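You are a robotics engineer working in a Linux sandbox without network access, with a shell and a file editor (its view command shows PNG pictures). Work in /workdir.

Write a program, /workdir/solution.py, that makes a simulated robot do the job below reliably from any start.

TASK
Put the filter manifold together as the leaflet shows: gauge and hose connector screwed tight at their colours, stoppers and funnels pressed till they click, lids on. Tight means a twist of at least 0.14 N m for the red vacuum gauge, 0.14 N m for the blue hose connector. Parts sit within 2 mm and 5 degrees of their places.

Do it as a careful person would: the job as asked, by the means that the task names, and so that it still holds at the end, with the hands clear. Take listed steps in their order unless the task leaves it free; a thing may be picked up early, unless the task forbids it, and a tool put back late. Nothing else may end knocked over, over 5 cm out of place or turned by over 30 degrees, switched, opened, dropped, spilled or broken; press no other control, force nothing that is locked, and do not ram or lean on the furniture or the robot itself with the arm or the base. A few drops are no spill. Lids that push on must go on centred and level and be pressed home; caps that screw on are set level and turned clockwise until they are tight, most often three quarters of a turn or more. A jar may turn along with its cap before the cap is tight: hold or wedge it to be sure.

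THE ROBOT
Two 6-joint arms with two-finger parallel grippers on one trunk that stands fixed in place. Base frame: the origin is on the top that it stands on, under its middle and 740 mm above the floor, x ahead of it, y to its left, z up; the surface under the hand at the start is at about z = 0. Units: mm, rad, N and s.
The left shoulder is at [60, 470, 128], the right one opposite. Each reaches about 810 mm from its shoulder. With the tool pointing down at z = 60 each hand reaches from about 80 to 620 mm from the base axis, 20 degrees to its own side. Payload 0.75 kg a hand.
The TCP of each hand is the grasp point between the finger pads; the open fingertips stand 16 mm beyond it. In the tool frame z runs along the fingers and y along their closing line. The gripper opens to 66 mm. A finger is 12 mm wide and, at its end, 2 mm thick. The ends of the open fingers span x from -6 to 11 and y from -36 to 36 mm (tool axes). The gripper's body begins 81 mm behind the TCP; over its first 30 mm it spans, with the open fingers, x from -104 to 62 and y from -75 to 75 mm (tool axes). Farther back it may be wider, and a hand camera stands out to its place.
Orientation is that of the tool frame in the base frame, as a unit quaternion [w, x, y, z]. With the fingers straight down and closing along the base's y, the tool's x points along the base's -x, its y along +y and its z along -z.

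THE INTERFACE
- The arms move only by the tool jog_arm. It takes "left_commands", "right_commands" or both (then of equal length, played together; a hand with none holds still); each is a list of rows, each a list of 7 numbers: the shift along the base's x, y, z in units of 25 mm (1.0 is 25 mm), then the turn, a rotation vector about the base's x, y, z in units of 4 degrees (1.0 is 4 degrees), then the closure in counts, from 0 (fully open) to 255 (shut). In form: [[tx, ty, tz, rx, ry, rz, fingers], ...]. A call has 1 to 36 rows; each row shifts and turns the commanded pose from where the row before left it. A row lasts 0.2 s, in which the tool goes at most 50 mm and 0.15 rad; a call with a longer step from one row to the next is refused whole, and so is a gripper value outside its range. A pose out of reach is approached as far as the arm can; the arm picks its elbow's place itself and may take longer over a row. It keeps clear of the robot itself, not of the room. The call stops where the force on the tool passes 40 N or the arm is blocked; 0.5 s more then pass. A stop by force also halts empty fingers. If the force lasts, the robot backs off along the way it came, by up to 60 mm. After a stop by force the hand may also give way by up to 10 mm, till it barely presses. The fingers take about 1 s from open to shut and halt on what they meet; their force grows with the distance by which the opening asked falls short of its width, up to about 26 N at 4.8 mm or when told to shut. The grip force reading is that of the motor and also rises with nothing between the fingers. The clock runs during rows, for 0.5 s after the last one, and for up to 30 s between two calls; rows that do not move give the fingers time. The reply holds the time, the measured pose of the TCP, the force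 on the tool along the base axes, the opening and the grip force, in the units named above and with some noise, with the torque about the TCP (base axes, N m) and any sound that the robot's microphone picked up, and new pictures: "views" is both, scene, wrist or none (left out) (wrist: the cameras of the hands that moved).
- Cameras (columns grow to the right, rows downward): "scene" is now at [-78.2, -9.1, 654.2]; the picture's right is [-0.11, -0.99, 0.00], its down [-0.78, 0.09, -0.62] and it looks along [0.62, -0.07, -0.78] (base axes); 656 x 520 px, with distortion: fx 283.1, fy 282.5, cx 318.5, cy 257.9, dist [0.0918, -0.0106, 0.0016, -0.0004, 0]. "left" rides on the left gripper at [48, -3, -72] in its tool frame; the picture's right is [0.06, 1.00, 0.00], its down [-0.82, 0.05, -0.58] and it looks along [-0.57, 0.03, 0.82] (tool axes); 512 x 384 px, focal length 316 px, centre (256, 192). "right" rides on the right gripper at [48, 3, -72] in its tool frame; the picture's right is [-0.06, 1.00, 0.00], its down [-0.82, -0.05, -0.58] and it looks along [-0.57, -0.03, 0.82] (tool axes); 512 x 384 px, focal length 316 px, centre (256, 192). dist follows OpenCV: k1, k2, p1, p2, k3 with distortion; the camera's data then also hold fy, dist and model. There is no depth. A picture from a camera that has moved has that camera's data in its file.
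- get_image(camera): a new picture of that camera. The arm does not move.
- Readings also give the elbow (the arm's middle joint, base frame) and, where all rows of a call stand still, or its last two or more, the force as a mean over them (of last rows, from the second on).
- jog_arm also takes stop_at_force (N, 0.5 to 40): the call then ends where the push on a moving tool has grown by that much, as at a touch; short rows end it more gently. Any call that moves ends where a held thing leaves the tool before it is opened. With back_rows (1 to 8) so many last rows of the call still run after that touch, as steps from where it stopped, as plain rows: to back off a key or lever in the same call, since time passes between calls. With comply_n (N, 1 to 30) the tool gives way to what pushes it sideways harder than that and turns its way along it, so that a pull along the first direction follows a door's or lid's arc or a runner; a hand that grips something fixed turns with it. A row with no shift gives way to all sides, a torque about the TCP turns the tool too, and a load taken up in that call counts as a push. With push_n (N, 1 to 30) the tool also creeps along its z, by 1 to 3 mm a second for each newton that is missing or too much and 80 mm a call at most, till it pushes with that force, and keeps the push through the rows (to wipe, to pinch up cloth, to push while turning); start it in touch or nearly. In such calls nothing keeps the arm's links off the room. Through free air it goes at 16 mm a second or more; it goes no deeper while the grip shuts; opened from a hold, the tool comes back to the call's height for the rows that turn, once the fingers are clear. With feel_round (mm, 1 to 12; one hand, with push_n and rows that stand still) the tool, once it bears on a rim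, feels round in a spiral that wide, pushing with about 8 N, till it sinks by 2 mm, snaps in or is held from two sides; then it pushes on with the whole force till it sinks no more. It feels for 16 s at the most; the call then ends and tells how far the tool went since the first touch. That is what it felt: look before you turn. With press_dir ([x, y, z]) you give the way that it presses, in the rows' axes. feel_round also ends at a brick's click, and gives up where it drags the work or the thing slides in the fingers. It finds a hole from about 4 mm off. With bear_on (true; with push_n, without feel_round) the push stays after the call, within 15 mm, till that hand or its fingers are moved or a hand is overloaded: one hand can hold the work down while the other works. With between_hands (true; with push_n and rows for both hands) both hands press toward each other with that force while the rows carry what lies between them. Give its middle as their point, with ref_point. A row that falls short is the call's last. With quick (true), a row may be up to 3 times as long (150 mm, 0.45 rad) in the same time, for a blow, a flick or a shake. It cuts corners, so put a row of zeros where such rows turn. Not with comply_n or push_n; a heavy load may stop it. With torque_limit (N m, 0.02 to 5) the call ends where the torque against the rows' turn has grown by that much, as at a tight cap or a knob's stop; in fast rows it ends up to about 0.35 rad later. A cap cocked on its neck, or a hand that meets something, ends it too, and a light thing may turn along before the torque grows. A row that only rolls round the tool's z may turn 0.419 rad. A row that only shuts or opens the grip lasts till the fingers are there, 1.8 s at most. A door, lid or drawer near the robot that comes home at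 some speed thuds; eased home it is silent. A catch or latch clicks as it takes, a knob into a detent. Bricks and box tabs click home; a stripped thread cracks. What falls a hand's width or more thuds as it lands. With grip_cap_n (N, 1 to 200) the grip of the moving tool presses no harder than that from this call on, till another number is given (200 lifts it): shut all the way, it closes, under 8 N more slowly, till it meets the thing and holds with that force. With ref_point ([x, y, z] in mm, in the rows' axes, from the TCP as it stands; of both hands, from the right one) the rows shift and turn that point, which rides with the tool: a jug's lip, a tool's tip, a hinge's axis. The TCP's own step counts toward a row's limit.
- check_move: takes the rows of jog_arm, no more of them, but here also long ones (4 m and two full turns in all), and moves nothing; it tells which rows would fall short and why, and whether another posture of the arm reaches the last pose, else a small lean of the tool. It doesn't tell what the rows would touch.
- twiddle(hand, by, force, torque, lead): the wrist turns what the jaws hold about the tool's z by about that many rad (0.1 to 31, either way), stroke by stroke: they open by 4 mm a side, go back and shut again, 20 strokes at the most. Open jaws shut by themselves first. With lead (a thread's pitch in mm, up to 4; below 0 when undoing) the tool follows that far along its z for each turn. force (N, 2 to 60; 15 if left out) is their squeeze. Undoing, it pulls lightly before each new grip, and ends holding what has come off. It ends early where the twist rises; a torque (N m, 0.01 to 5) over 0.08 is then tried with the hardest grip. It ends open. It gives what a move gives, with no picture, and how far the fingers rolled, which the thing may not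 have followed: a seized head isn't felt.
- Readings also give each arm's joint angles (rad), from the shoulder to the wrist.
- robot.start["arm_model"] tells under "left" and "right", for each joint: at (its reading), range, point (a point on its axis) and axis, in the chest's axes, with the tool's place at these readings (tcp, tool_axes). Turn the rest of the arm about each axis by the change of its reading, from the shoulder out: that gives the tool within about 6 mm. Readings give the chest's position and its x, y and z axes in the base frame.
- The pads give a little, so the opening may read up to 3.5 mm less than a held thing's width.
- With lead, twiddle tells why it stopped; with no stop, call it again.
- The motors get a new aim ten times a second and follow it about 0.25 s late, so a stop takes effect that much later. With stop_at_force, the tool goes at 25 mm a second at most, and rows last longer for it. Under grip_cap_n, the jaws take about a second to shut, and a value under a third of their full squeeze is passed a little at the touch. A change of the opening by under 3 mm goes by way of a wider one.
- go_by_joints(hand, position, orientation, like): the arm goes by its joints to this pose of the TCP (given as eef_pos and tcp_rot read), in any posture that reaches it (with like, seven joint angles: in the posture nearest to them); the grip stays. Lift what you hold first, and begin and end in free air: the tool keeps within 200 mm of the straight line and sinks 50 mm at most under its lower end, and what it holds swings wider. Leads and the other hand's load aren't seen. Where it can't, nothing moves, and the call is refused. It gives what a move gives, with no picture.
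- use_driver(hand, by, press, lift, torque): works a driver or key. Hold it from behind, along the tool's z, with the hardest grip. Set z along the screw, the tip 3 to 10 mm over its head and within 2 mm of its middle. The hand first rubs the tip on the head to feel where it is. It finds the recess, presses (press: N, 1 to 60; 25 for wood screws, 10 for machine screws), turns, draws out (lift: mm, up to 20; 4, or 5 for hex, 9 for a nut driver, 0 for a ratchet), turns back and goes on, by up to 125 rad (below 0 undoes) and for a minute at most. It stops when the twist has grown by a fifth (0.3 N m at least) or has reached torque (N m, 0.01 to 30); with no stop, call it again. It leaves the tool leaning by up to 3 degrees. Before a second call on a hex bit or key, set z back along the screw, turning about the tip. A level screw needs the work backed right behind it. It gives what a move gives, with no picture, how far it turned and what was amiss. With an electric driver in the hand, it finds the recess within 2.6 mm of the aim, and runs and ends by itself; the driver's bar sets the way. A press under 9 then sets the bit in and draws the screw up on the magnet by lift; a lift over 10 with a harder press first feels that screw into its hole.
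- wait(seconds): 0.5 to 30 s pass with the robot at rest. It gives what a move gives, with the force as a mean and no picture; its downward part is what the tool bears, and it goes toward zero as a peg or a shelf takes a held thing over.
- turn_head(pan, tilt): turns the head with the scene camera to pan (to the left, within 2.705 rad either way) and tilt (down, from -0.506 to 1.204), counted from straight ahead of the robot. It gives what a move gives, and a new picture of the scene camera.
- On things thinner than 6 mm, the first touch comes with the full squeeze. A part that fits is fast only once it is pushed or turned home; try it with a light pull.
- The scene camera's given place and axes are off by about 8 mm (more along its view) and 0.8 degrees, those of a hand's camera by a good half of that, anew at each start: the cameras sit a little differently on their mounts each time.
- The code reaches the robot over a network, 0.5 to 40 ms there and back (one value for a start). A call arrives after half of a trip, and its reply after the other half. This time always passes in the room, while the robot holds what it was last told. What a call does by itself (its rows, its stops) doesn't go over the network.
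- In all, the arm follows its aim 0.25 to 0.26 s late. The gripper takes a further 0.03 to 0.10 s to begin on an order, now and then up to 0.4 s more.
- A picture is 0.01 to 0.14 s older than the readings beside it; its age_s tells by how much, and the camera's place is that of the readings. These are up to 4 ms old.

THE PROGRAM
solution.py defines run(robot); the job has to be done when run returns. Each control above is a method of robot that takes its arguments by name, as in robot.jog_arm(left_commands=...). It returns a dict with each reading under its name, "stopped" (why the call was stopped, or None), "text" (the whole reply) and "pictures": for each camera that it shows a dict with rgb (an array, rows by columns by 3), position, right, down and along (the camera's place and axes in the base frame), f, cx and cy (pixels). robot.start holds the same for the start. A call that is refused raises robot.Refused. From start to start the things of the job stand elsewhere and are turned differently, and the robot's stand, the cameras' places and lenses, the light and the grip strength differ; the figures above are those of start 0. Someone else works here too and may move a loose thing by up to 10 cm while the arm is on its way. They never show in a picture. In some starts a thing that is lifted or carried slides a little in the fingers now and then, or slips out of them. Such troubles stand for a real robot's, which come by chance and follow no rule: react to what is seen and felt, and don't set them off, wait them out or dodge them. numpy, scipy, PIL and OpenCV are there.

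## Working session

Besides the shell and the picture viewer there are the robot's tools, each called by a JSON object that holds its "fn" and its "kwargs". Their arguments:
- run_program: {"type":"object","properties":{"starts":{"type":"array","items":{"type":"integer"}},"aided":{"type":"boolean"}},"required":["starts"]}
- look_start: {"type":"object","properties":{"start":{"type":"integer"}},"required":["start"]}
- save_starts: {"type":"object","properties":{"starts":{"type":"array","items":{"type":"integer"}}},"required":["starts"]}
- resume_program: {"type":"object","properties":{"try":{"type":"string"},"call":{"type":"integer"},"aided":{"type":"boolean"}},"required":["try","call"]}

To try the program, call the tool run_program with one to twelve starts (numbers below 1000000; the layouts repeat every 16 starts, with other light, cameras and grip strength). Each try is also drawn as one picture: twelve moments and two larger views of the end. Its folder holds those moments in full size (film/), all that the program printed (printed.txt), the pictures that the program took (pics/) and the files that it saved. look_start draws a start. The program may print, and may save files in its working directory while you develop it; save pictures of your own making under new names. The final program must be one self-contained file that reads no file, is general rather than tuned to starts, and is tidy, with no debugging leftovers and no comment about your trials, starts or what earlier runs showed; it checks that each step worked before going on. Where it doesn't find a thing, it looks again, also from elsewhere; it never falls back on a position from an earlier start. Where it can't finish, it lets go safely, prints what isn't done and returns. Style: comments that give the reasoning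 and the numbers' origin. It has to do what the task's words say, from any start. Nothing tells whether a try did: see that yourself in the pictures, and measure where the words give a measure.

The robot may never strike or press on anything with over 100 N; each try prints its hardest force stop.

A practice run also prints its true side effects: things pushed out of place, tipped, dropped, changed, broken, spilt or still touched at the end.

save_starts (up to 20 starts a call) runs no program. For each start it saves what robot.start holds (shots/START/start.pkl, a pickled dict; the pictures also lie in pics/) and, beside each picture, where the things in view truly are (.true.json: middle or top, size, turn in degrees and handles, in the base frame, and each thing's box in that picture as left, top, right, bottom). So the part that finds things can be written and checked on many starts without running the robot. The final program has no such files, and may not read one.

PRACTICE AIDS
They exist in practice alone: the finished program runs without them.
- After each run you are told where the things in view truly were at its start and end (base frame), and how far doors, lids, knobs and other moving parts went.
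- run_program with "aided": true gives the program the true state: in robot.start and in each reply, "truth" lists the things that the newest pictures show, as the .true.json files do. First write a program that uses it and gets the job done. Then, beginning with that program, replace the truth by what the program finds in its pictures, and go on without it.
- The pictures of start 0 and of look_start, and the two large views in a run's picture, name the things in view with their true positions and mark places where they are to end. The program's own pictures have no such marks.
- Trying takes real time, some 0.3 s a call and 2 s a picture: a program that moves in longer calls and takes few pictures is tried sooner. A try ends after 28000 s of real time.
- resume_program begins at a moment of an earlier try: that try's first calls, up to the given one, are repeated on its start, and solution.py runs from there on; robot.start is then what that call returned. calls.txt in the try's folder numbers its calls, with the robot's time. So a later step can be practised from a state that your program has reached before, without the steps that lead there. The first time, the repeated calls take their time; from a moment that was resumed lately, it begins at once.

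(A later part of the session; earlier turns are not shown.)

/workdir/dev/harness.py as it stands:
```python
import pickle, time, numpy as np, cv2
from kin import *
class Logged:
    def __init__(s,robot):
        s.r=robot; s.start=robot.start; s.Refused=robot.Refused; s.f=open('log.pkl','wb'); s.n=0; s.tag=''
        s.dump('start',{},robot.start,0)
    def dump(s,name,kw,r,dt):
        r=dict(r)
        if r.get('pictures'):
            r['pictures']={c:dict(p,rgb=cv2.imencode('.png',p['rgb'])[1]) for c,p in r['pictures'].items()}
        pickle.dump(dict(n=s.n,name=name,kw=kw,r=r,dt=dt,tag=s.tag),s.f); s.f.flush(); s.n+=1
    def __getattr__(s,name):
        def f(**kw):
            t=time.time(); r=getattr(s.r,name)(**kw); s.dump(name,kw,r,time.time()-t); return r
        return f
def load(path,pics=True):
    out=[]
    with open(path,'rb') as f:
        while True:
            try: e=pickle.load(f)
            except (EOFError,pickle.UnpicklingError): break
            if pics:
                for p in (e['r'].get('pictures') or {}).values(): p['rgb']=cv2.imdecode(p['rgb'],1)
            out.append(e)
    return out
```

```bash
            rows += cylinders(shifted(along, -10 * UP), [(63, -161, -152), (63, 152, 161)])
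        for part, T in [(p, p.pose) for p in self.loose] + [(p, M @ p.pose) for p in self.fitted.values()]:
            if part not in but:
                rows += cylinders(T, KINDS[part.kind].bulk)
        return np.array(rows)

    def raised(self, arm, q, height):
        """The posture q lifted to a height, and drawn in toward the shoulder as far as reach demands."""
        T = arm.true(q)[0]
        inward = unit((arm.shoulder - T[:3, 3]) * (1, 1, 0))
        for pull in (0, 20, 45, 80, 120, -30, -70):
            up = arm.solve(shifted(T, max(height - T[2, 3], 0) * UP + pull * inward))
            if up is not None and abs(up - q).max() < 1.2:
                return up
        return q

    def travel(self, arm, q, **options):
        """Goes to a posture by the lowest way that keeps clear of everything known."""
        if q is None:
            raise Trouble("a place is out of reach")
        if self.busy not in (None, arm):
            self.park(self.busy)
        self.busy = arm
        solids = self.solids()

        def room(posture):
            return clearance(arm, posture, arm.width, solids, self.load)
        # Under way the arm sags and cuts corners, hence 22 mm; at either end it may be as near as it has to.
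        ends = [(arm.true(end)[0][:3, 3], room(end) - 1) for end in (arm.q, q)]
        # A long way leads over anything that may have been put there meanwhile.
        hanging = max(TIP_Z, self.load.pose[2, 3] if self.load else 0)
        lowest = (TALLEST + 20 + hanging) * (norm((ends[0][0] - ends[1][0])[:2]) > 110)
        best = (-np.inf, None)
        for height in [lowest] + [h for h in (90, 130, 170, 210, 260, 310) if h > lowest]:
            corners = [arm.q, self.raised(arm, arm.q, height), self.raised(arm, q, height), q]
            way = [p for a, b in zip(corners, corners[1:]) if abs(b - a).max() > 1e-6
                   for p in np.linspace(a, b, int(max(abs(b - a) / (.06, .06, .09, .12, .12, .13))) + 2)[1:]] or [q]
            spare = min(room(p) - min(22, *[r + 0.3 * norm(arm.true(p)[0][:3, 3] - end) for end, r in ends])
                        for p in way)
            best = max(best, (spare, way), key=lambda b: b[0])
            if spare >= 0:
                break
        note("  travel", arm.side, "height %.0f spare %.0f" % (height, best[0]))
        arm.move(best[1], **options)

    def park(self, arm):
        """Folds the arm away to its own side, out of the head camera's view and the other arm's way."""
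        turn = arm.sign * rad(35)
        self.busy = arm
        self.travel(arm, arm.solve(pose(arm.shoulder + rot(0, 0, turn) @ (290, 0, 100), hand_axes(turn, 0))))
        self.busy = None

    def nearest_arm(self, point):
        return min(self.arms, key=lambda arm: norm(arm.shoulder - point) - 80 * (arm is self.busy))

    def look_from(self, arm, point, distance, turn=0, tilt=0):
        """Moves the camera to see a point between the fingers, as near to this turn and tilt (degrees) as it can."""
        sight = apply(arm.mount, distance * unit(np.array([0, -0.15, 1])))
        options, solids = [], self.solids()
        for a, b in itertools.product(range(-120, 121, 20), range(-30, 51, 10)):
            R = hand_axes(bearing(point - arm.shoulder) + rad(a), rad(b))
            q = arm.solve(pose(point - R @ sight, R))
            if q is not None:
                options.append((strain(q) + ((a - turn) / 28) ** 2 + ((b - tilt) / 12) ** 2, q))

        def penalty(q):
            line = np.linspace(point, apply(arm.true(q)[0], arm.mount[:3, 3]), 11)[3:]
            room = clearance(arm, q, arm.width, np.r_[solids, cylinders(pose(), [(3000, 0, TALLEST)])], self.load)
            return crowding(room, 30, 15) + 6 * ramp(distances(line, solids).min(), 18, 0)
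        q = best_of(options, penalty)[1]
        if q is None:
            return None
        if self.load is None:
            arm.spread(OPEN)
        self.travel(arm, q, rest=2, views="wrist")
        return arm.view()

    def head_view(self, pan, tilt):
        if self.busy:
            self.park(self.busy)
        picture = self.robot.turn_head(pan=pan, tilt=tilt)["pictures"]["scene"]
        return View(picture, camera_pose(picture) @ self.calibration.head)

    # ---- measuring

    def assembly(self, but=None):
        return MANIFOLD + [s for part in self.fitted.values() if part is not but for s in part.model()]

    def screened(self, arm, but=None, manifold=True):
        """The hand camera's view, told what may stand in the way of the thing looked for."""
        view = arm.view()
        view.screens = [s for p in self.loose if p is not but for s in p.model()]
        if manifold:
            view.screens += moved(self.assembly(but), self.calibration.manifold)
        if self.load is not None:
            view.hidden |= view.shadow(self.load.model(arm.tool() @ self.load.pose), 4)
        return view

    def see_manifold(self, arm, but=None):
        """The manifold's pose as it seems from here, which is what counts for this hand; None if it doesn't show."""
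        view = self.screened(arm, manifold=False)
        if but is not None:
            view.screens += moved(but.model(), self.calibration.manifold)
        note("VIEW", view, arm.side, "manifold", self.calibration.manifold, self.assembly(but) and list(self.fitted))
        fit = self.calibration.see_manifold(view, self.assembly(but), arm)
        note("  manifold", fit and "q %.2f n %d" % fit[2:], fit and gap(fit.pose, self.calibration.manifold) * DEG,
             self.calibration.manifold[:2, 3])
        # The fit was made from the camera's pose as it was known before this picture.
        return None if fit is None else arm.tool() @ arm.mount @ inv(view.pose) @ fit.pose

    def see_part(self, arm, part, shift, turn):
        """Refines a loose part's pose, which may be off by so much."""
        view = self.screened(arm, part)
        fit = view.fit(part.model(pose()), part.pose, part.cov + part.doubt(shift, turn))
        note("  part", part.kind, "q %.2f n %d" % fit[2:], "colour %.2f" % colouring(view, part.kind, fit.pose),
             gap(fit.pose, part.pose) * DEG, "at", fit.pose[:3, 3])
        if fit.quality * colouring(view, part.kind, fit.pose) < 0.42:
            return False
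        part.pose, part.cov = fit.pose, fit.cov
        return True

    def see_load(self, arm):
        """Measures how the part sits in the fingers. It can slide and swing along them, but hardly across."""
        view, tool, load = arm.view(), arm.tool(), self.load
        turned = np.kron(np.eye(2), tool[:3, :3])
        fits = [view.fit(load.model(pose()), tool @ load.pose,
                         turned @ load.doubt(k * np.array([1.5, .6, 1.5]), k * np.array([.03, .06, .03])) @ turned.T)
                for k in (1, 3)]
        fit = fits[fits[1].quality > fits[0].quality + 0.05]       # a big slide has to be plain to see
        note("  load", ["%.2f" % f.quality for f in fits], "mid", Part(load.kind, inv(tool) @ fit.pose).middle(),
             "slid", Part(load.kind, inv(tool) @ fit.pose).middle() - load.middle(), "axis",
             (inv(tool) @ fit.pose)[:3, 2] * 57.3, "w", arm.width)
        if fit.quality < 0.4:
            raise Trouble("the %s does not show in the fingers" % load.kind)
        load.pose = inv(tool) @ fit.pose

    # ---- getting to know the room

    def find(self, finder, name):
        for glance in GLANCES:
            view = self.head_view(*glance)
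            fit = finder(view)
            note("find", name, fit and (fit.quality, fit.pose[:3, 3]))
            if fit and fit.quality > 0.52:
                return view, fit.pose
        raise Trouble("the %s is not to be seen" % name)

    def calibrate(self, arm):
        """Pictures of the manifold from different sides show the joints' zero errors and the camera's mount.

        Returns the evidence that the ports' colours are the way round that the model has them.
        """
        fingers_seen = manifold_seen = evidence = 0
        for along, distance, turn, tilt in ((0, 300, 0, 0), (-70, 250, 70, 10), (70, 250, -70, 10), (0, 230, 0, 35),
                                            (-90, 220, -30, -15), (90, 220, 30, -15), (0, 260, 40, 25)):
            if self.look_from(arm, apply(self.calibration.manifold, (along, 0, 40)), distance, turn, tilt):
                if fingers_seen < 2:
                    fingers_seen += bool(self.calibration.see_fingers(arm))
                M = self.see_manifold(arm)
                if M is not None:
                    manifold_seen += 1
                    view = arm.view()
                    for side in (-1, 1):
                        port = view.shadow([(PORT, M @ pose((side * PORT_X, 0, 0)))]) & ~view.hidden
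                        evidence += side * (tints(view)["blue"] - tints(view)["red"])[port].sum()
        note("calibrated", arm.side, fingers_seen, manifold_seen, evidence, arm.offsets * 1e3)
        if manifold_seen < 4:
            raise Trouble("the manifold does not show in the %s hand's camera" % arm.side)
        return evidence

    def survey(self):
        """Finds the manifold and the furniture, and calibrates the cameras and the arms."""
        view, M = self.find(find_manifold, "manifold")
        self.calibration.put_manifold(M, 25, 0.05)
        self.calibration.see_manifold(view, MANIFOLD)
        board = flattened(self.find(find_board, "leaflet")[1])
        # Thick rollers stand for the board, with 10 mm to spare. The wall is 205 mm behind its foot.
        for along in range(0, 301, 50):
            self.furniture += cylinders(board @ BOARD[0][1] @ pose((90, 0, along), rot(np.pi / 2, 0, 0)),
                                        [(100, -222, 222)])
        self.furniture += cylinders(board @ pose(R=rot(0, np.pi / 2, 0)), [(3000, 205, 1000)])
        evidence = sum(self.calibrate(arm) for arm in self.arms)
        if abs(evidence) < 100:                   # a port's band covers some 200 pixels in each picture
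            raise Trouble("the ports' colours do not show")
        if evidence < 0:
            self.calibration.manifold = self.calibration.manifold @ pose(R=rot(0, 0, np.pi))

    def find_manifold_again(self):
        """For when it has been moved. It can't have turned far, so its ends are still known."""
        def finder(view):
            poses = [self.calibration.manifold @ pose(R=rot(0, 0, turn)) for turn in rad(np.arange(-48, 49, 4))]
            fits = [view.fit(self.assembly(), T, doubt((6, 6, 2), (0.005, 0.005, 0.04)))
                    for T in view.likeliest(self.assembly(), poses, 130, 4)]
            return max(fits, key=lambda fit: fit.quality, default=None)
        self.calibration.put_manifold(self.find(finder, "manifold")[1], 5, 0.02)
        middle = apply(self.calibration.manifold, 60 * UP)
        for turn in (-40, 40):
            arm = self.nearest_arm(middle)
            if self.look_from(arm, middle, 300, turn, 10):
                self.see_manifold(arm)

    # ---- finding the loose parts

    def lacking(self):
        """The kinds of which some part is not accounted for."""
        known = [part.kind for part in (*self.loose, *self.fitted.values(), self.load) if part]
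        return [kind for kind in KINDS if known.count(kind) < len(SEATS[kind])]

    def explained(self, view):
        known = moved(self.assembly(), self.calibration.manifold) + [s for p in self.loose for s in p.model()]
        ahead = [(solid, T) for solid, T in known if (T[:3, 3] - view.pose[:3, 3]) @ view.pose[:3, 2] > 60]
        return view.hidden | view.shadow(ahead, 2)

    def clues(self, view):
        """Patches of the parts' colours that nothing known accounts for, as (rank, tint, place, view).

        The hoses' sleeves have the same colours, but lie farther from the manifold than its parts tend to.
        """
        free, furniture = ~self.explained(view), np.array(self.furniture)
        return [(score - norm(place - self.calibration.manifold[:3, 3]) / 700, tint, place, view)
                for tint, patch in PATCHES.items() for score, place in spots(view, tints(view)[tint] * free, *patch)
                if distances(place[None], furniture)[0] > 3]

    def overviews(self):
        """The head sees the whole table; the hands see behind what stands on it."""
        yield self.head_view(*GLANCES[0])
        for arm, (reach, turn) in itertools.product(self.arms, ((520, 75), (520, 35), (250, 60), (250, 0), (520, -5))):
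            view = self.look_from(arm, arm.shoulder * (1, 1, 0) + rot(0, 0, -arm.sign * rad(turn)) @ (reach, 0, 20), 340)
            if view:
                yield view
        for glance in GLANCES[1:]:
            yield self.head_view(*glance)

    def examine(self, kinds, place):
        """Looks at a place from two sides, other ones in each search, and notes the part that is there."""
        arm, views = self.nearest_arm(place), []
        for turn in ((-35, 35), (0, 70), (-70, 0))[self.searches % 3]:
            if self.look_from(arm, place, 215, turn, 5):
                views.append(self.screened(arm))
                note("VIEW", views[-1], arm.side, "examine", kinds, place, views[-1].screens)
        if views:
            score, part = max((identify((views[0], views[-1]), kind, place) for kind in kinds), key=lambda s: s[0])
            note("examine", kinds, place, "score %.2f" % score,
                 part and (part.kind, part.pose[:3, 3].round(), round(np.degrees(angle(part.pose[:3, 2], UP)))))
            if score > 0.48 and all(norm(part.middle() - other.middle()) > 15 for other in self.loose):
                self.loose.append(part)
        return views

    def search(self, wanted):
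        """Looks for all parts that are not accounted for, from more and more places till a wanted one is known."""
        for overview in self.overviews():
            clues, examined = self.clues(overview), []
            while clues:
                # The gauge's dial is as white as a frit, so white things come last.
                clues.sort(key=lambda clue: clue[0] - 9 * (clue[1] == "white"))
                _, tint, place, view = clues.pop()
                kinds = [kind for kind in self.lacking() if KINDS[kind].marks[0][0] == tint]
                if (kinds and all(t != tint or norm(p - place) > 25 for t, p in examined)
                        and not view.at(self.explained(view), view.project(place[None]))[0]):
                    examined.append((tint, place))
                    for closer in self.examine(kinds, place):
                        clues += [clue for clue in self.clues(closer) if norm(clue[2] - place) < 70]
            self.searches += 1
            if any(part.kind == wanted for part in self.loose):
                return
        raise Trouble("no %s is to be found" % wanted)


E
cat > src/70_job.py <<'E'
# ---------------------------------------------------------------- the job

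TURNS = rad(np.arange(0, 360, 15))
TILTS = rad([0, 10, -10, 20, -20, 30, -30, 40, -40, 50, -50, 60, -60])       # of the fingers against a part's axis
TIGHT = 0.3     # N m read at the wrist: 0.14 asked for, 0.05 of friction, and a margin; the manifold slides at 0.5

Move = namedtuple("Move", "arm part tilt")


class Job(Bench):
    def __init__(self, robot):
        super().__init__(robot)
        self.latched = dict.fromkeys(CUP_X + (-PORT_X, PORT_X), 0)
        self.tight, self.done = set(), set()

    # ---- choosing

    def pick_options(self, arm, part, tilt):
        """The least cost of gripping a loose part with this tilt, and the tool's pose for it in the part's frame."""
        opening, options = min(KINDS[part.kind].width + 14, OPEN), []
        lowest = apply(part.pose, SHAPES[part.kind].points)[:, 2].min()
        tray = cylinders(pose(part.middle() * (1, 1, 0)), [(80, -9, min(lowest, 6))])
        solids = np.r_[self.solids(part), tray]
        for turn in TURNS:
            T = levelled(part.pose) @ hold(part.kind, turn, tilt)
            qs = [arm.solve(P) for P in (T, backed(T, 45), shifted(T, 30 * UP))]
            if all(q is not None for q in qs) and np.ptp(qs, axis=0).max() < 0.6:
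                options.append((max(map(strain, qs)), (T, qs)))
        least = -3 if lowest > 45 else 1.5        # on the manifold the fingertips may have to rest on a rim
        cost, best = best_of(options, lambda o: crowding(min(clearance(arm, q, opening, solids) for q in o[1]), 8, least))
        return cost, best and inv(part.pose) @ best[0]

    def place_options(self, arm, load, seat, *but):
        """The least cost of bringing a load down onto a seat, and the seat turned about its axis to suit."""
        opening, solids, options = min(KINDS[load.kind].width + 12, OPEN), self.solids(*but), []
        for turn in TURNS:
            turned = seat @ pose(R=rot(0, 0, turn))
            T = turned @ inv(load.pose)
            qs = [arm.solve(P) for P in (T, shifted(T, (KINDS[load.kind].entry + 40) * UP), backed(T, 40))]
            if all(q is not None for q in qs) and np.ptp(qs, axis=0).max() < 0.6:
                options.append((max(map(strain, qs)), (turned, qs)))
        cost, best = best_of(options, lambda o: crowding(min(clearance(arm, q, opening, solids) for q in o[1]), 6, -3))
        return cost, best and best[0]

    def best_move(self, parts, seat, tilts=TILTS):
        """The cheapest way to take one of these parts to a seat. A tilted grip reaches farther but is less sure."""
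        kind, options = parts[0].kind, []
        for arm, tilt in itertools.product(self.arms, tilts):
            cost = self.place_options(arm, Part(kind, inv(hold(kind, 0, tilt))), seat, *parts)[0]
            options += [(cost + (tilt / 0.35) ** 2, Move(arm, part, tilt)) for part in parts]
        return best_of(options, lambda move: self.pick_options(*move)[0])

    def free_places(self):
        """A few places on the bare table, as near to both arms as may be."""
        view = self.head_view(*GLANCES[0])
        bare = TABLE[::5, ::5][disc_mean(from_above(view, tints(view)["wood"], 0), 45)[::5, ::5] > 0.93]
        bare = bare[distances(bare + 25 * UP, self.solids()[1:]) > 75]
        places = []
        for place in sorted(bare, key=lambda p: max(norm(p - arm.shoulder) for arm in self.arms)):
            if len(places) < 3 and all(norm(place - other) > 70 for other in places):
                places.append(place)
        return places

    def plan(self, parts, seat):
        """The next move, and where on the table it ends if the part had better be gripped anew on its way."""
        cost, move = self.best_move(parts, seat)
        best, kind = (cost, move, None), parts[0].kind
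        note("plan direct %.1f" % cost, move and (move.arm.side, move.part.pose[:3, 3].round(), round(np.degrees(move.tilt))))
        if cost > 7:
            for place in self.free_places():
                # Upright; or else lying with its top toward an arm, which can then stand it up.
                rests = [(lying(kind, place, 0, 0), TILTS)]
                if best[0] > 30 and KINDS[kind].leans:
                    rests += [(lying(kind, place, rad(KINDS[kind].leans[0]), bearing(arm.shoulder - place)),
                               rad(np.arange(-135, 136, 15))) for arm in self.arms]
                for rest, tilts in rests:
                    onward = self.best_move([Part(kind, rest)], seat)[0] + 3
                    if onward < best[0]:
                        cost, move = self.best_move(parts, rest, tilts)
                        note("plan by", place, "%.1f + %.1f" % (cost, onward), move and (move.arm.side, round(np.degrees(move.tilt))))
                        best = min(best, (cost + onward, move, rest), key=lambda b: b[0])
        if best[1] is None:
            raise Trouble("no way to grip a %s" % kind)
        return best[1:]

    # ---- handling

    def close_in(self, arm, T):
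        """Takes the open hand the last 18 mm along its fingers. It never backs up, which would unsettle the joints."""
        for distance in (9, 4, 0.5):
            if (inv(arm.tool()) @ T)[2, 3] > distance + 0.7:
                arm.creep(backed(T, distance))
        note("  closed in", gap(T, arm.tool()) * DEG, arm.force)

    def holds(self, arm, kind):
        return -6 < arm.width - KINDS[kind].width < 3           # the pads give by up to 3.5 mm

    def pick(self, arm, part, tilt):
        grip = self.pick_options(arm, part, tilt)[1]
        note("pick", part.kind, arm.side, "tilt %.0f" % np.degrees(tilt))
        arm.spread(KINDS[part.kind].width + 14)
        self.travel(arm, arm.solve(backed(part.pose @ grip, 45)), rest=2, views="wrist")
        seen = self.see_part(arm, part, 2, 0.03)
        if seen:
            arm.glide(backed(part.pose @ grip, 18), speed=20, rest=2, views="wrist")
            seen = self.see_part(arm, part, 1, 0.015)
        self.loose.remove(part)                   # from here on it is either in the hand or must be found again
        if not seen:
            raise Trouble("the %s is not where it was" % part.kind)
        self.close_in(arm, part.pose @ grip)
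        arm.grip(0)
        note("  gripped", arm.width)
        if not self.holds(arm, part.kind):
            raise Trouble("the fingers missed the %s" % part.kind)
        self.load = Part(part.kind, inv(grip))

    def lift(self, arm):
        arm.glide(shifted(arm.tool(), 30 * UP), speed=12, rest=2, views="wrist")
        self.see_load(arm)

    def lower(self, arm, seat, entry, push, finished):
        """Lowers the load in short steps onto a seat, with which it must be lined up from `entry` mm above.

        It ends when `finished` says so, or when the force reading has grown to `push`. Returns the height left.
        """
        T, point = seat @ inv(self.load.pose), self.load.pose[:3, 3]
        idle = 4.5                                # what friction alone reads on the way down; more in some postures
        for _ in range(40):
            miss = arm.miss(T, point)[0]
            height = -miss[2]
            if height > entry + 3:
                idle = max(idle, min(arm.force[2], 9))
            force = arm.force[2] - idle + 4.5
            note("    lower", -miss * DEG, arm.force, self.sounds)
            if finished(height) or height < -6 or force > (push if height < 4 else min(push + 2, 13)):
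                break
            if force > 6.5:
                arm.lean(T, 3.5, point)
            else:
                wavers = norm(miss[:2]) > 1 and entry + 1.5 < height < entry + 6
                step = 0.7 if wavers else np.clip((height - entry - 3) / 2, 2.5, 7)
                arm.creep(shifted(T, (height - step) * UP), point)
        # Easing off keeps the hand from springing down when it opens; pulling would undo a latch.
        for _ in range(3):
            if arm.force[2] > idle + 2.5:
                arm.lean(T, idle + 0.5 - arm.force[2], point)
                note("    ease", -arm.miss(T, point)[0] * DEG, arm.force, self.sounds)
        return height

    def release(self, arm, kind):
        self.load = None
        arm.grip(KINDS[kind].width + 12)
        arm.glide(backed(arm.tool(), 40), speed=12)

    def put_down(self, arm, rest):
        """Sets the load down on the table."""
        kind, rest = self.load.kind, self.place_options(arm, self.load, rest)[1]
        if rest is None:
            raise Trouble("no way to put the %s down" % kind)
        self.travel(arm, arm.solve(shifted(rest @ inv(self.load.pose), 35 * UP)), rest=2, views="wrist")
        with contextlib.suppress(Trouble):        # a part that sits oddly is set down all the same
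            self.see_load(arm)
        arm.glide(shifted(rest @ inv(self.load.pose), 16 * UP), speed=10, rest=2)
        self.lower(arm, rest, 2, 7, lambda height: height < -3)
        part = Part(kind, arm.tool() @ self.load.pose)
        part.cov = part.doubt(2, 0.03)
        self.loose.append(part)
        self.release(arm, kind)

    def seat(self, kind, x):
        return pose((x, 0, KINDS[kind].seat))

    def is_over(self, T, kind, x, within, above):
        """Whether a pose in the base frame is this near to a seat's axis, and no higher above the seat than this."""
        off = (inv(self.calibration.manifold @ self.seat(kind, x)) @ T)[:3, 3]
        return norm(off[:2]) < within and -10 < off[2] < above

    def clicks(self, x):
        """How many latches hold in the stack at x. Each snaps as it takes, and pops if it lets go."""
        self.latched[x] += self.sounds.count("snap") - self.sounds.count("pop")
        self.sounds.clear()
        return self.latched[x]

    def line_up(self, arm, x):
        """Brings the load over its seat, measuring both on the way. Returns the seat as it seems from there."""
        kind = self.load.kind
        seat = self.place_options(arm, self.load, self.calibration.manifold @ self.seat(kind, x))[1]
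        if seat is None:
            raise Trouble("the %s sits too oddly in the fingers" % kind)
        seat = inv(self.calibration.manifold) @ seat

        def above(M, height):
            return shifted(M @ seat @ inv(self.load.pose), (KINDS[kind].entry + height) * UP)
        self.travel(arm, arm.solve(above(self.calibration.manifold, 38)), rest=2, views="wrist")
        self.see_load(arm)
        M = self.see_manifold(arm)
        if M is None:
            # A big load hides the manifold; from beside it, it shows if it is still there.
            for side in (-1, 1):
                q = arm.solve(above(self.calibration.manifold, 70) @ pose((0, 70 * side, 0)))
                if M is None and q is not None and clearance(arm, q, arm.width, self.solids(), self.load) > 12:
                    self.travel(arm, q, rest=2, views="wrist")
                    M = self.see_manifold(arm)
            if M is None:
                self.find_manifold_again()
                M = self.calibration.manifold
            self.travel(arm, arm.solve(above(M, 38)), rest=2, views="wrist")
            self.see_load(arm)
        arm.glide(above(M, 20), speed=10, rest=2, views="wrist")
        self.see_load(arm)
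        closer = self.see_manifold(arm)
        return (M if closer is None else closer) @ seat

    def insert(self, arm, x):
        """Presses the load into its seat and lets go."""
        kind, held = self.load.kind, arm.tool() @ self.load.pose
        k = KINDS[kind]
        if self.is_over(held, kind, x, 2.2, k.entry - 1.5) and angle(held[:3, 2], UP) < rad(4):
            seat = pose(np.r_[held[:2, 3], k.seat], held[:3, :3])        # it is in, and only needs pressing home
        else:
            if self.is_over(held, kind, x, 30, k.entry + 10):
                self.lift(arm)
            seat = self.line_up(arm, x)
        self.sounds.clear()
        try:
            height = self.lower(arm, seat, k.entry, k.push, lambda height: 0 < k.latches <= self.clicks(x))
        finally:
            self.clicks(x)
            self.calibration.unsettle(2.5, 0.012)
        if height > k.entry - 2 + (kind == "frit") * 1.5:
            raise Trouble("the %s stands on the rim of its seat" % kind)
        self.fitted[kind, x] = Part(kind, self.seat(kind, x))
        self.release(arm, kind)
        note("  released", self.sounds, self.latched)
        self.clicks(x)

    def inspect(self, kind, x):
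        """Looks at a seat from the side, where height shows well. Returns the part there, in the seat's frame."""
        fitted = self.fitted.get((kind, x))
        for turn in (20, -50, 80):
            point = apply(self.calibration.manifold @ self.seat(kind, x), KINDS[kind].height * 0.6 * UP)
            arm = self.nearest_arm(point)
            if not self.look_from(arm, point, 200, turn * arm.sign, 25):
                continue
            M = self.see_manifold(arm, fitted)
            if M is None:
                self.calibration.unsettle(6, 0.03)
                continue
            view = self.screened(arm, fitted)
            part = Part(kind, M @ self.seat(kind, x))
            note("VIEW", view, arm.side, "inspect", kind, part.pose, view.screens)
            # Guided by its seat, or else askew; the latter has to be plain to see.
            fits = [view.fit(part.model(pose()), shifted(part.pose, rise * UP), part.doubt(shift, lean))
                    for rise, shift, lean in ((1, (.5, .5, 2), .008), (4, 3, .1))]
            fit = fits[fits[1].quality > fits[0].quality + 0.08]
            note("inspect", kind, x, ["%.2f" % f.quality for f in fits], "colour %.2f" % colouring(view, kind, fit.pose),
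                 [(inv(part.pose) @ f.pose)[:3, 3].round(1) for f in fits], ["%.1f" % np.degrees(angle(f.pose[:3, 2], UP)) for f in fits])
            if fit.quality * colouring(view, kind, fit.pose) > 0.45:
                return Part(kind, inv(part.pose) @ fit.pose)
        if M is None:
            self.find_manifold_again()
            raise Trouble("the manifold has moved")
        return None

    # ---- screwing

    def stroke(self, arm, kind, x, tilt):
        """The tool's poses for one clockwise stroke, 0.06 rad apart so that the torque's rise is caught in time.

        Upright, only the wrist rolls. A port too far off for that needs a tilted hand, which swings round it.
        """
        port = pose(apply(self.calibration.manifold @ self.seat(kind, x), 1.5 * UP))
        half = 0.72 if tilt else 2.4
        return [port @ wrench_hold(kind, bearing(port[:3, 3] - arm.shoulder) + turn, tilt)
                for turn in np.arange(half, -half - 0.01, -0.06)]

    def stroke_cost(self, arm, kind, x, tilt):
        poses = self.stroke(arm, kind, x, tilt)
        qs = [arm.solve(T) for T in poses[::4] + [backed(poses[len(poses) // 2], 40)]]
        if any(q is None for q in qs):
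            return np.inf
        solids = self.solids(self.fitted[kind, x])
        room = min(clearance(arm, q, KINDS[kind].width + 14, solids) for q in qs)
        return max(map(strain, qs)) / 3 + crowding(room, 5, 0) + (tilt > 0) * 2 + (tilt / 0.2) ** 2

    def tighten(self, arm):
        """Rolls on in small steps; whether the twist got high enough."""
        most = 0
        for _ in range(10):
            arm.send([arm.aim - (0, 0, 0, 0, 0, 0.025 * arm.sign)], rest=2)
            most = max(most, arm.twist)
            note("    tighten q6 %.3f twist %.2f" % (arm.q[5], arm.twist), arm.width, self.sounds)
            if most > TIGHT:
                break
        return most > 0.8 * TIGHT                 # weak fingers slip a little sooner

    def screw(self, kind, x):
        """Turns a part that rests in its port till it is tight. Home is a good three turns down."""
        options = [(self.stroke_cost(arm, kind, x, tilt), (arm, tilt))
                   for arm in self.arms for tilt in rad([0, 7, 11, 15, 20, 25])]
        cost, (arm, tilt) = min(options, key=lambda o: o[0])
        note("screw", kind, arm.side, "tilt %.0f cost %.1f" % (np.degrees(tilt), cost))
        if cost == np.inf:
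            raise Trouble("no way to turn the %s" % kind)
        poses, opening = self.stroke(arm, kind, x, tilt), KINDS[kind].width + 14
        arm.spread(opening)
        self.travel(arm, arm.solve(backed(poses[len(poses) // 2], 40)), rest=2, views="wrist")
        self.see_manifold(arm, self.fitted[kind, x])
        poses = self.stroke(arm, kind, x, tilt)
        arm.glide(backed(poses[len(poses) // 2], 18), speed=10, rest=2)
        self.close_in(arm, poses[len(poses) // 2])
        for count in range(int(32 / (0.06 * len(poses))) + 1):
            arm.move([arm.solve(T) for T in poses[len(poses) // (1 + (count == 0)) - 1::-2]], rest=2, views="wrist")
            self.see_manifold(arm, self.fitted[kind, x])
            poses = self.stroke(arm, kind, x, tilt)
            qs = [arm.solve(T) for T in poses]
            if any(q is None for q in qs):
                raise Trouble("the port has slid out of reach")
            arm.creep(poses[0], (0, 0, 10))
            note("  stroke", count, gap(poses[0], arm.tool()) * DEG, arm.force)
            arm.grip(0)
            self.calibration.unsettle(1.5, 0.008)
            if not self.holds(arm, kind):
                raise Trouble("the fingers missed the %s" % kind)
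            try:
                arm.move([arm.q + q - qs[0] for q in qs[1:]], rest=1, torque_limit=0.12)
                stopped = arm.twist > 0.15
            except Jolt:
                stopped = True
            note("    turned to %.2f twist %.2f" % (arm.q[5], arm.twist), gap(poses[-1], arm.tool()) * DEG, arm.force, arm.width, arm.reply["stopped"], self.sounds)
            tight = stopped and self.tighten(arm)
            arm.grip(opening)
            if tight:
                self.tight.add(kind)
                break
        arm.glide(backed(arm.tool(), 25), speed=12)
        arm.move([self.raised(arm, arm.q, 150)], speed=15)
        arm.anchor()

    # ---- the steps

    def fetch(self, kind, x):
        """Takes up a part for a seat; or only brings it nearer, if it has to be gripped anew."""
        parts = [part for part in self.loose if part.kind == kind]
        askew = [part for part in parts if self.is_over(part.pose, kind, x, 25, 45)]
        move, rest = self.plan(askew or parts, self.calibration.manifold @ self.seat(kind, x))
        self.pick(*move)
        if not askew or rest is not None:
            self.lift(move.arm)
        if rest is not None:
            self.put_down(move.arm, rest)

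    def check(self, kind, x, lenient):
        """Whether the part on this seat is home. If it is not, the cure is begun."""
        seen, k = self.inspect(kind, x), KINDS[kind]
        if seen is None:
            self.fitted.pop((kind, x), None)
            raise Trouble("the %s is not on its seat" % kind)
        # Half of the 2 mm and 5 degrees allowed is left for the camera's errors, unless cures have not helped.
        height, share = seen.pose[2, 3], 1 if lenient else 0.6
        centred = norm(seen.pose[:2, 3]) < 2 and angle(seen.pose[:3, 2], UP) < rad(5 * share)
        if kind in THREADED and centred and height < 5:
            if kind in self.tight and height < 2 * share:
                return True
            self.screw(kind, x)
        elif centred and height < 2 * share and (lenient or self.clicks(x) >= k.latches or not k.latches):
            return True
        else:
            del self.fitted[kind, x]
            seen.pose = self.calibration.manifold @ self.seat(kind, x) @ seen.pose
            seen.cov = seen.doubt(0.7, 0.01)
            self.loose.append(seen)
        return False

    def recover(self, kind, x):
        """Brings the working arm into free air, and takes stock of what it holds."""
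        arm = self.busy
        if arm is None:
            return
        arm.send([], rest=5)
        if self.load is not None and not self.holds(arm, kind):
            # It has slipped out. Over its seat it may well have fallen in, which the next look will tell.
            if self.is_over(arm.tool() @ self.load.pose, kind, x, 15, 90):
                self.fitted[kind, x] = Part(kind, self.seat(kind, x))
            self.load = None
        if self.load is None and arm.closure == 255:
            arm.grip(arm.width + 12)
        with contextlib.suppress(Jolt):
            arm.glide(shifted(arm.tool(), 30 * UP) if self.load else backed(arm.tool(), 30), speed=10)
        arm.move([self.raised(arm, arm.q, arm.tool()[2, 3] + 20)], speed=15)
        arm.anchor()

    def fit(self, kind, x):
        """Works on one seat till its part is seen to be home."""
        checks, troubles = 0, []
        while len(troubles) < 8 and checks < 7:
            try:
                if troubles and troubles[-1] is not None:
                    troubles[-1] = None
                    self.recover(kind, x)
                    if self.load is not None and len(troubles) % 3 == 0:
                        self.put_down(self.busy, lying(kind, self.free_places()[0], 0, 0))
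                if (kind, x) in self.fitted:
                    checks += 1
                    if self.check(kind, x, checks > 2):
                        return
                elif self.load is not None:
                    self.insert(self.busy, x)
                else:
                    if kind in self.lacking() and (troubles or all(part.kind != kind for part in self.loose)):
                        self.search(kind)
                    self.fetch(kind, x)
            except (Trouble, Jolt, self.robot.Refused) as trouble:
                note("TROUBLE", kind, x, repr(trouble))
                print("%s: %s" % (kind, trouble))
                troubles.append(trouble)
        raise Trouble("the %s will not go home" % kind)

    def assemble(self):
        for arm in self.arms:
            arm.anchor()
            self.park(arm)
        self.survey()
        for kind in KINDS:
            # The seat farthest from the parts comes first, since a tilted hand needs the room over the nearer ones.
            source = np.mean([part.middle() for part in self.loose if part.kind == kind] or [0 * UP], 0)
            for x in sorted(SEATS[kind], key=lambda x: -norm(apply(self.calibration.manifold, (x, 0, 0)) - source)):
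                note("STEP", kind, x, "clock", (self.busy or self.arms[0]).reply["clock"])
                self.fit(kind, x)
                self.done.add((kind, x))

    def stand_clear(self):
        if self.load is not None:
            self.put_down(self.busy, lying(self.load.kind, self.free_places()[0], 0, 0))
        if self.busy:
            self.park(self.busy)


def run(robot):
    job = Job(robot)
    for work in (job.assemble, job.stand_clear):
        try:
            work()
        except (Trouble, Jolt, robot.Refused) as trouble:
            print("Stopped:", trouble)
    left = [kind for kind in KINDS for x in SEATS[kind] if (kind, x) not in job.done]
    print("Not done: " + ", ".join(left) if left else "The manifold is assembled.")
E
sed -i 's/^import functools/import contextlib\nimport functools/' src/10_geometry.py
python build.py dev && python -c "import ast;ast.parse(open('/workdir/solution.py').read())"; python -m pyflakes sol.py 2>&1 | head
cat > t_id4.py <<'E'
from t_ident import *
for s in (49,54):
    V,T=views(f'013_start{s}'); t=time.time()
    for v in V:
        if v.cam=='scene': continue
        M,B,tint,sc0,p0=v.rest; v.screens=moved(MANIFOLD,M)
        sc,part=max((identify((v,v),k,p0) for k in KINDS if KINDS[k].marks[0][0]==tint),key=lambda a:a[0])
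        print('%s %.2f'%(tint,sc),part and (part.kind[:4]+' %.0f'%np.degrees(angle(part.pose[:3,2],UP))),end=' | ')
    print(time.time()-t)
E
python t_id4.py
```

```text
python3.13: No module named pyflakes
dark 0.29 lid 2 | red 0.25 gaug 91 | red 0.28 gaug 89 | blue 0.20 conn 3 | blue 0.17 stop 80 | white 0.78 base 0 | white 0.87 frit 1 | blue 0.86 stop 15 | white 0.87 frit 2 | white 0.80 base 1 | blue 0.89 stop 1 | white 0.85 frit 2 | blue 0.88 stop 1 | white 0.80 base 0 | amber 0.81 funn 0 | dark 0.88 lid 1 | amber 0.69 funn 0 | red 0.95 gaug 1 | amber 0.75 funn 7 | white 0.77 frit 2 | dark 0.90 lid 1 | amber 0.47 funn 7 | blue 0.70 conn 93 | amber 0.79 funn 0 | dark 0.85 lid 9 | red 0.33 gaug 56 | red 0.33 gaug 4 | blue 0.27 stop 79 | blue 0.00 None | amber 0.23 funn 89 | amber 0.10 funn 90 | 80.54317021369934
dark 0.28 lid 14 | red 0.26 gaug 92 | red 0.30 gaug 56 | blue 0.25 stop 85 | blue 0.16 stop 79 | white 0.70 base 1 | white 0.86 frit 1 | blue 0.88 stop 1 | white 0.75 base 1 | white 0.77 base 0 | white 0.87 frit 2 | blue 0.90 stop 1 | white 0.88 frit 2 | blue 0.92 stop 1 | red 0.93 gaug 1 | dark 0.34 lid 177 | white 0.81 frit 14 | dark 0.88 lid 1 | amber 0.83 funn 0 | amber 0.77 funn 0 | amber 0.81 funn 0 | dark 0.88 lid 1 | blue 0.63 conn 85 | amber 0.75 funn 0 | amber 0.79 funn 0 | amber 0.83 funn 0 | dark 0.89 lid 1 | red 0.38 gaug 0 | red 0.11 gaug 88 | dark 0.32 lid 1 | blue 0.13 conn 3 | blue 0.19 conn 0 | 74.45438957214355
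```

```bash
cd /workdir && wc -l dev/src/*.py && cat dev/build.py dev/devtail.py 2>/dev/null; ls dev dev/src runs | head -100
```

```text
   99 dev/src/10_geometry.py
  141 dev/src/20_shapes.py
   44 dev/src/25_parts.py
  172 dev/src/30_vision.py
  119 dev/src/35_finding.py
  272 dev/src/40_arm.py
   89 dev/src/50_plan.py
  302 dev/src/60_bench.py
  447 dev/src/70_job.py
 1685 total
"""build.py: dev/sol.py only | build.py final | build.py dev [testfile]"""
import ast,glob,sys
src=''.join(open(f).read() for f in sorted(glob.glob('/workdir/dev/src/*.py')))
def stripped(src):
    drop=set()
    for n in ast.walk(ast.parse(src)):
        if isinstance(n,ast.Expr) and isinstance(n.value,ast.Call) and getattr(n.value.func,'id','')=='note': drop|=set(range(n.lineno,n.end_lineno+1))
    out=''.join(l for i,l in enumerate(src.splitlines(True),1) if i not in drop); ast.parse(out); assert 'note(' not in out and 'DEG' not in out
    return out
PRE="import os,sys; os.environ['OMP_NUM_THREADS']=os.environ['OPENBLAS_NUM_THREADS']='1'; sys.path.insert(0,'/workdir/dev')\n"
open('/workdir/dev/sol.py','w').write(src+"\n\nDEG=np.array([1,1,1,57.3,57.3,57.3])\ndef note(*a): pass\n")
if len(sys.argv)>1:
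    if sys.argv[1]=='final': open('/workdir/solution.py','w').write(stripped(src))
    else:
        extra=open(f'/workdir/dev/{sys.argv[2]}.py').read() if len(sys.argv)>2 else ''
        open('/workdir/solution.py','w').write(PRE+src+"\n\n"+extra+"\n\n"+open('/workdir/dev/devtail.py').read())
import time,pickle
from harness import Logged
np.set_printoptions(precision=1,suppress=True,linewidth=200)
DEG=np.array([1,1,1,57.3,57.3,57.3]); LOG=open('notes.txt','w'); RB=[None]
def note(*a):
    if a and a[0]=='VIEW':
        v=a[1]; pickle.dump(dict(n=RB[0].n-1,pose=v.pose,hidden=np.packbits(v.hidden),rest=a[2:]),VIEWS); VIEWS.flush(); return
    print(RB[0].n-1,*a,file=LOG,flush=True)
VIEWS=open('views.pkl','wb')
_run=run
def run(robot):
    RB[0]=Logged(robot); t=time.process_time()
    try: _run(RB[0])
    finally: note('END cpu %.0f'%(time.process_time()-t))
dev:
__pycache__
ba.py
build.py
colstat.py
devtail.py
exp_util.py
fit3.py
fit_finger.py
fit_man.py
fit_parts.py
fit_parts2.py
fric.py
fric2.py
fric3.py
hand_meas.py
harness.py
kcal.py
kerr.py
kfit.py
kin.py
lagfit.py
lagv.py
phys1.py
rect.py
show.py
sol.py
src
stiff.py
sweep1.py
sweep2.py
t_board.py
t_c.py
t_c2.py
t_cal.py
t_clue.py
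t_f.py
t_find.py
t_id2.py
t_id3.py
t_id3b.py
t_id4.py
t_ident.py
t_touch.py
vis0.py

dev/src:
10_geometry.py
20_shapes.py
25_parts.py
30_vision.py
35_finding.py
40_arm.py
50_plan.py
60_bench.py
70_job.py

runs:
002_start1
003_start0
004_start0
004_start11
004_start2
004_start7
005_start1
005_start12
005_start4
005_start5
005_start8
006_start12
006_start8
007_start12
007_start8
008_start15
008_start8
008_start9
009_start15
009_start2
009_start8
009_start9
010_start15
010_start2
010_start8
010_start9
012_start32
012_start33
012_start34
012_start35
012_start37
012_start38
012_start39
012_start46
013_start48
013_start49
013_start50
013_start53
013_start54
013_start55
013_start62
```

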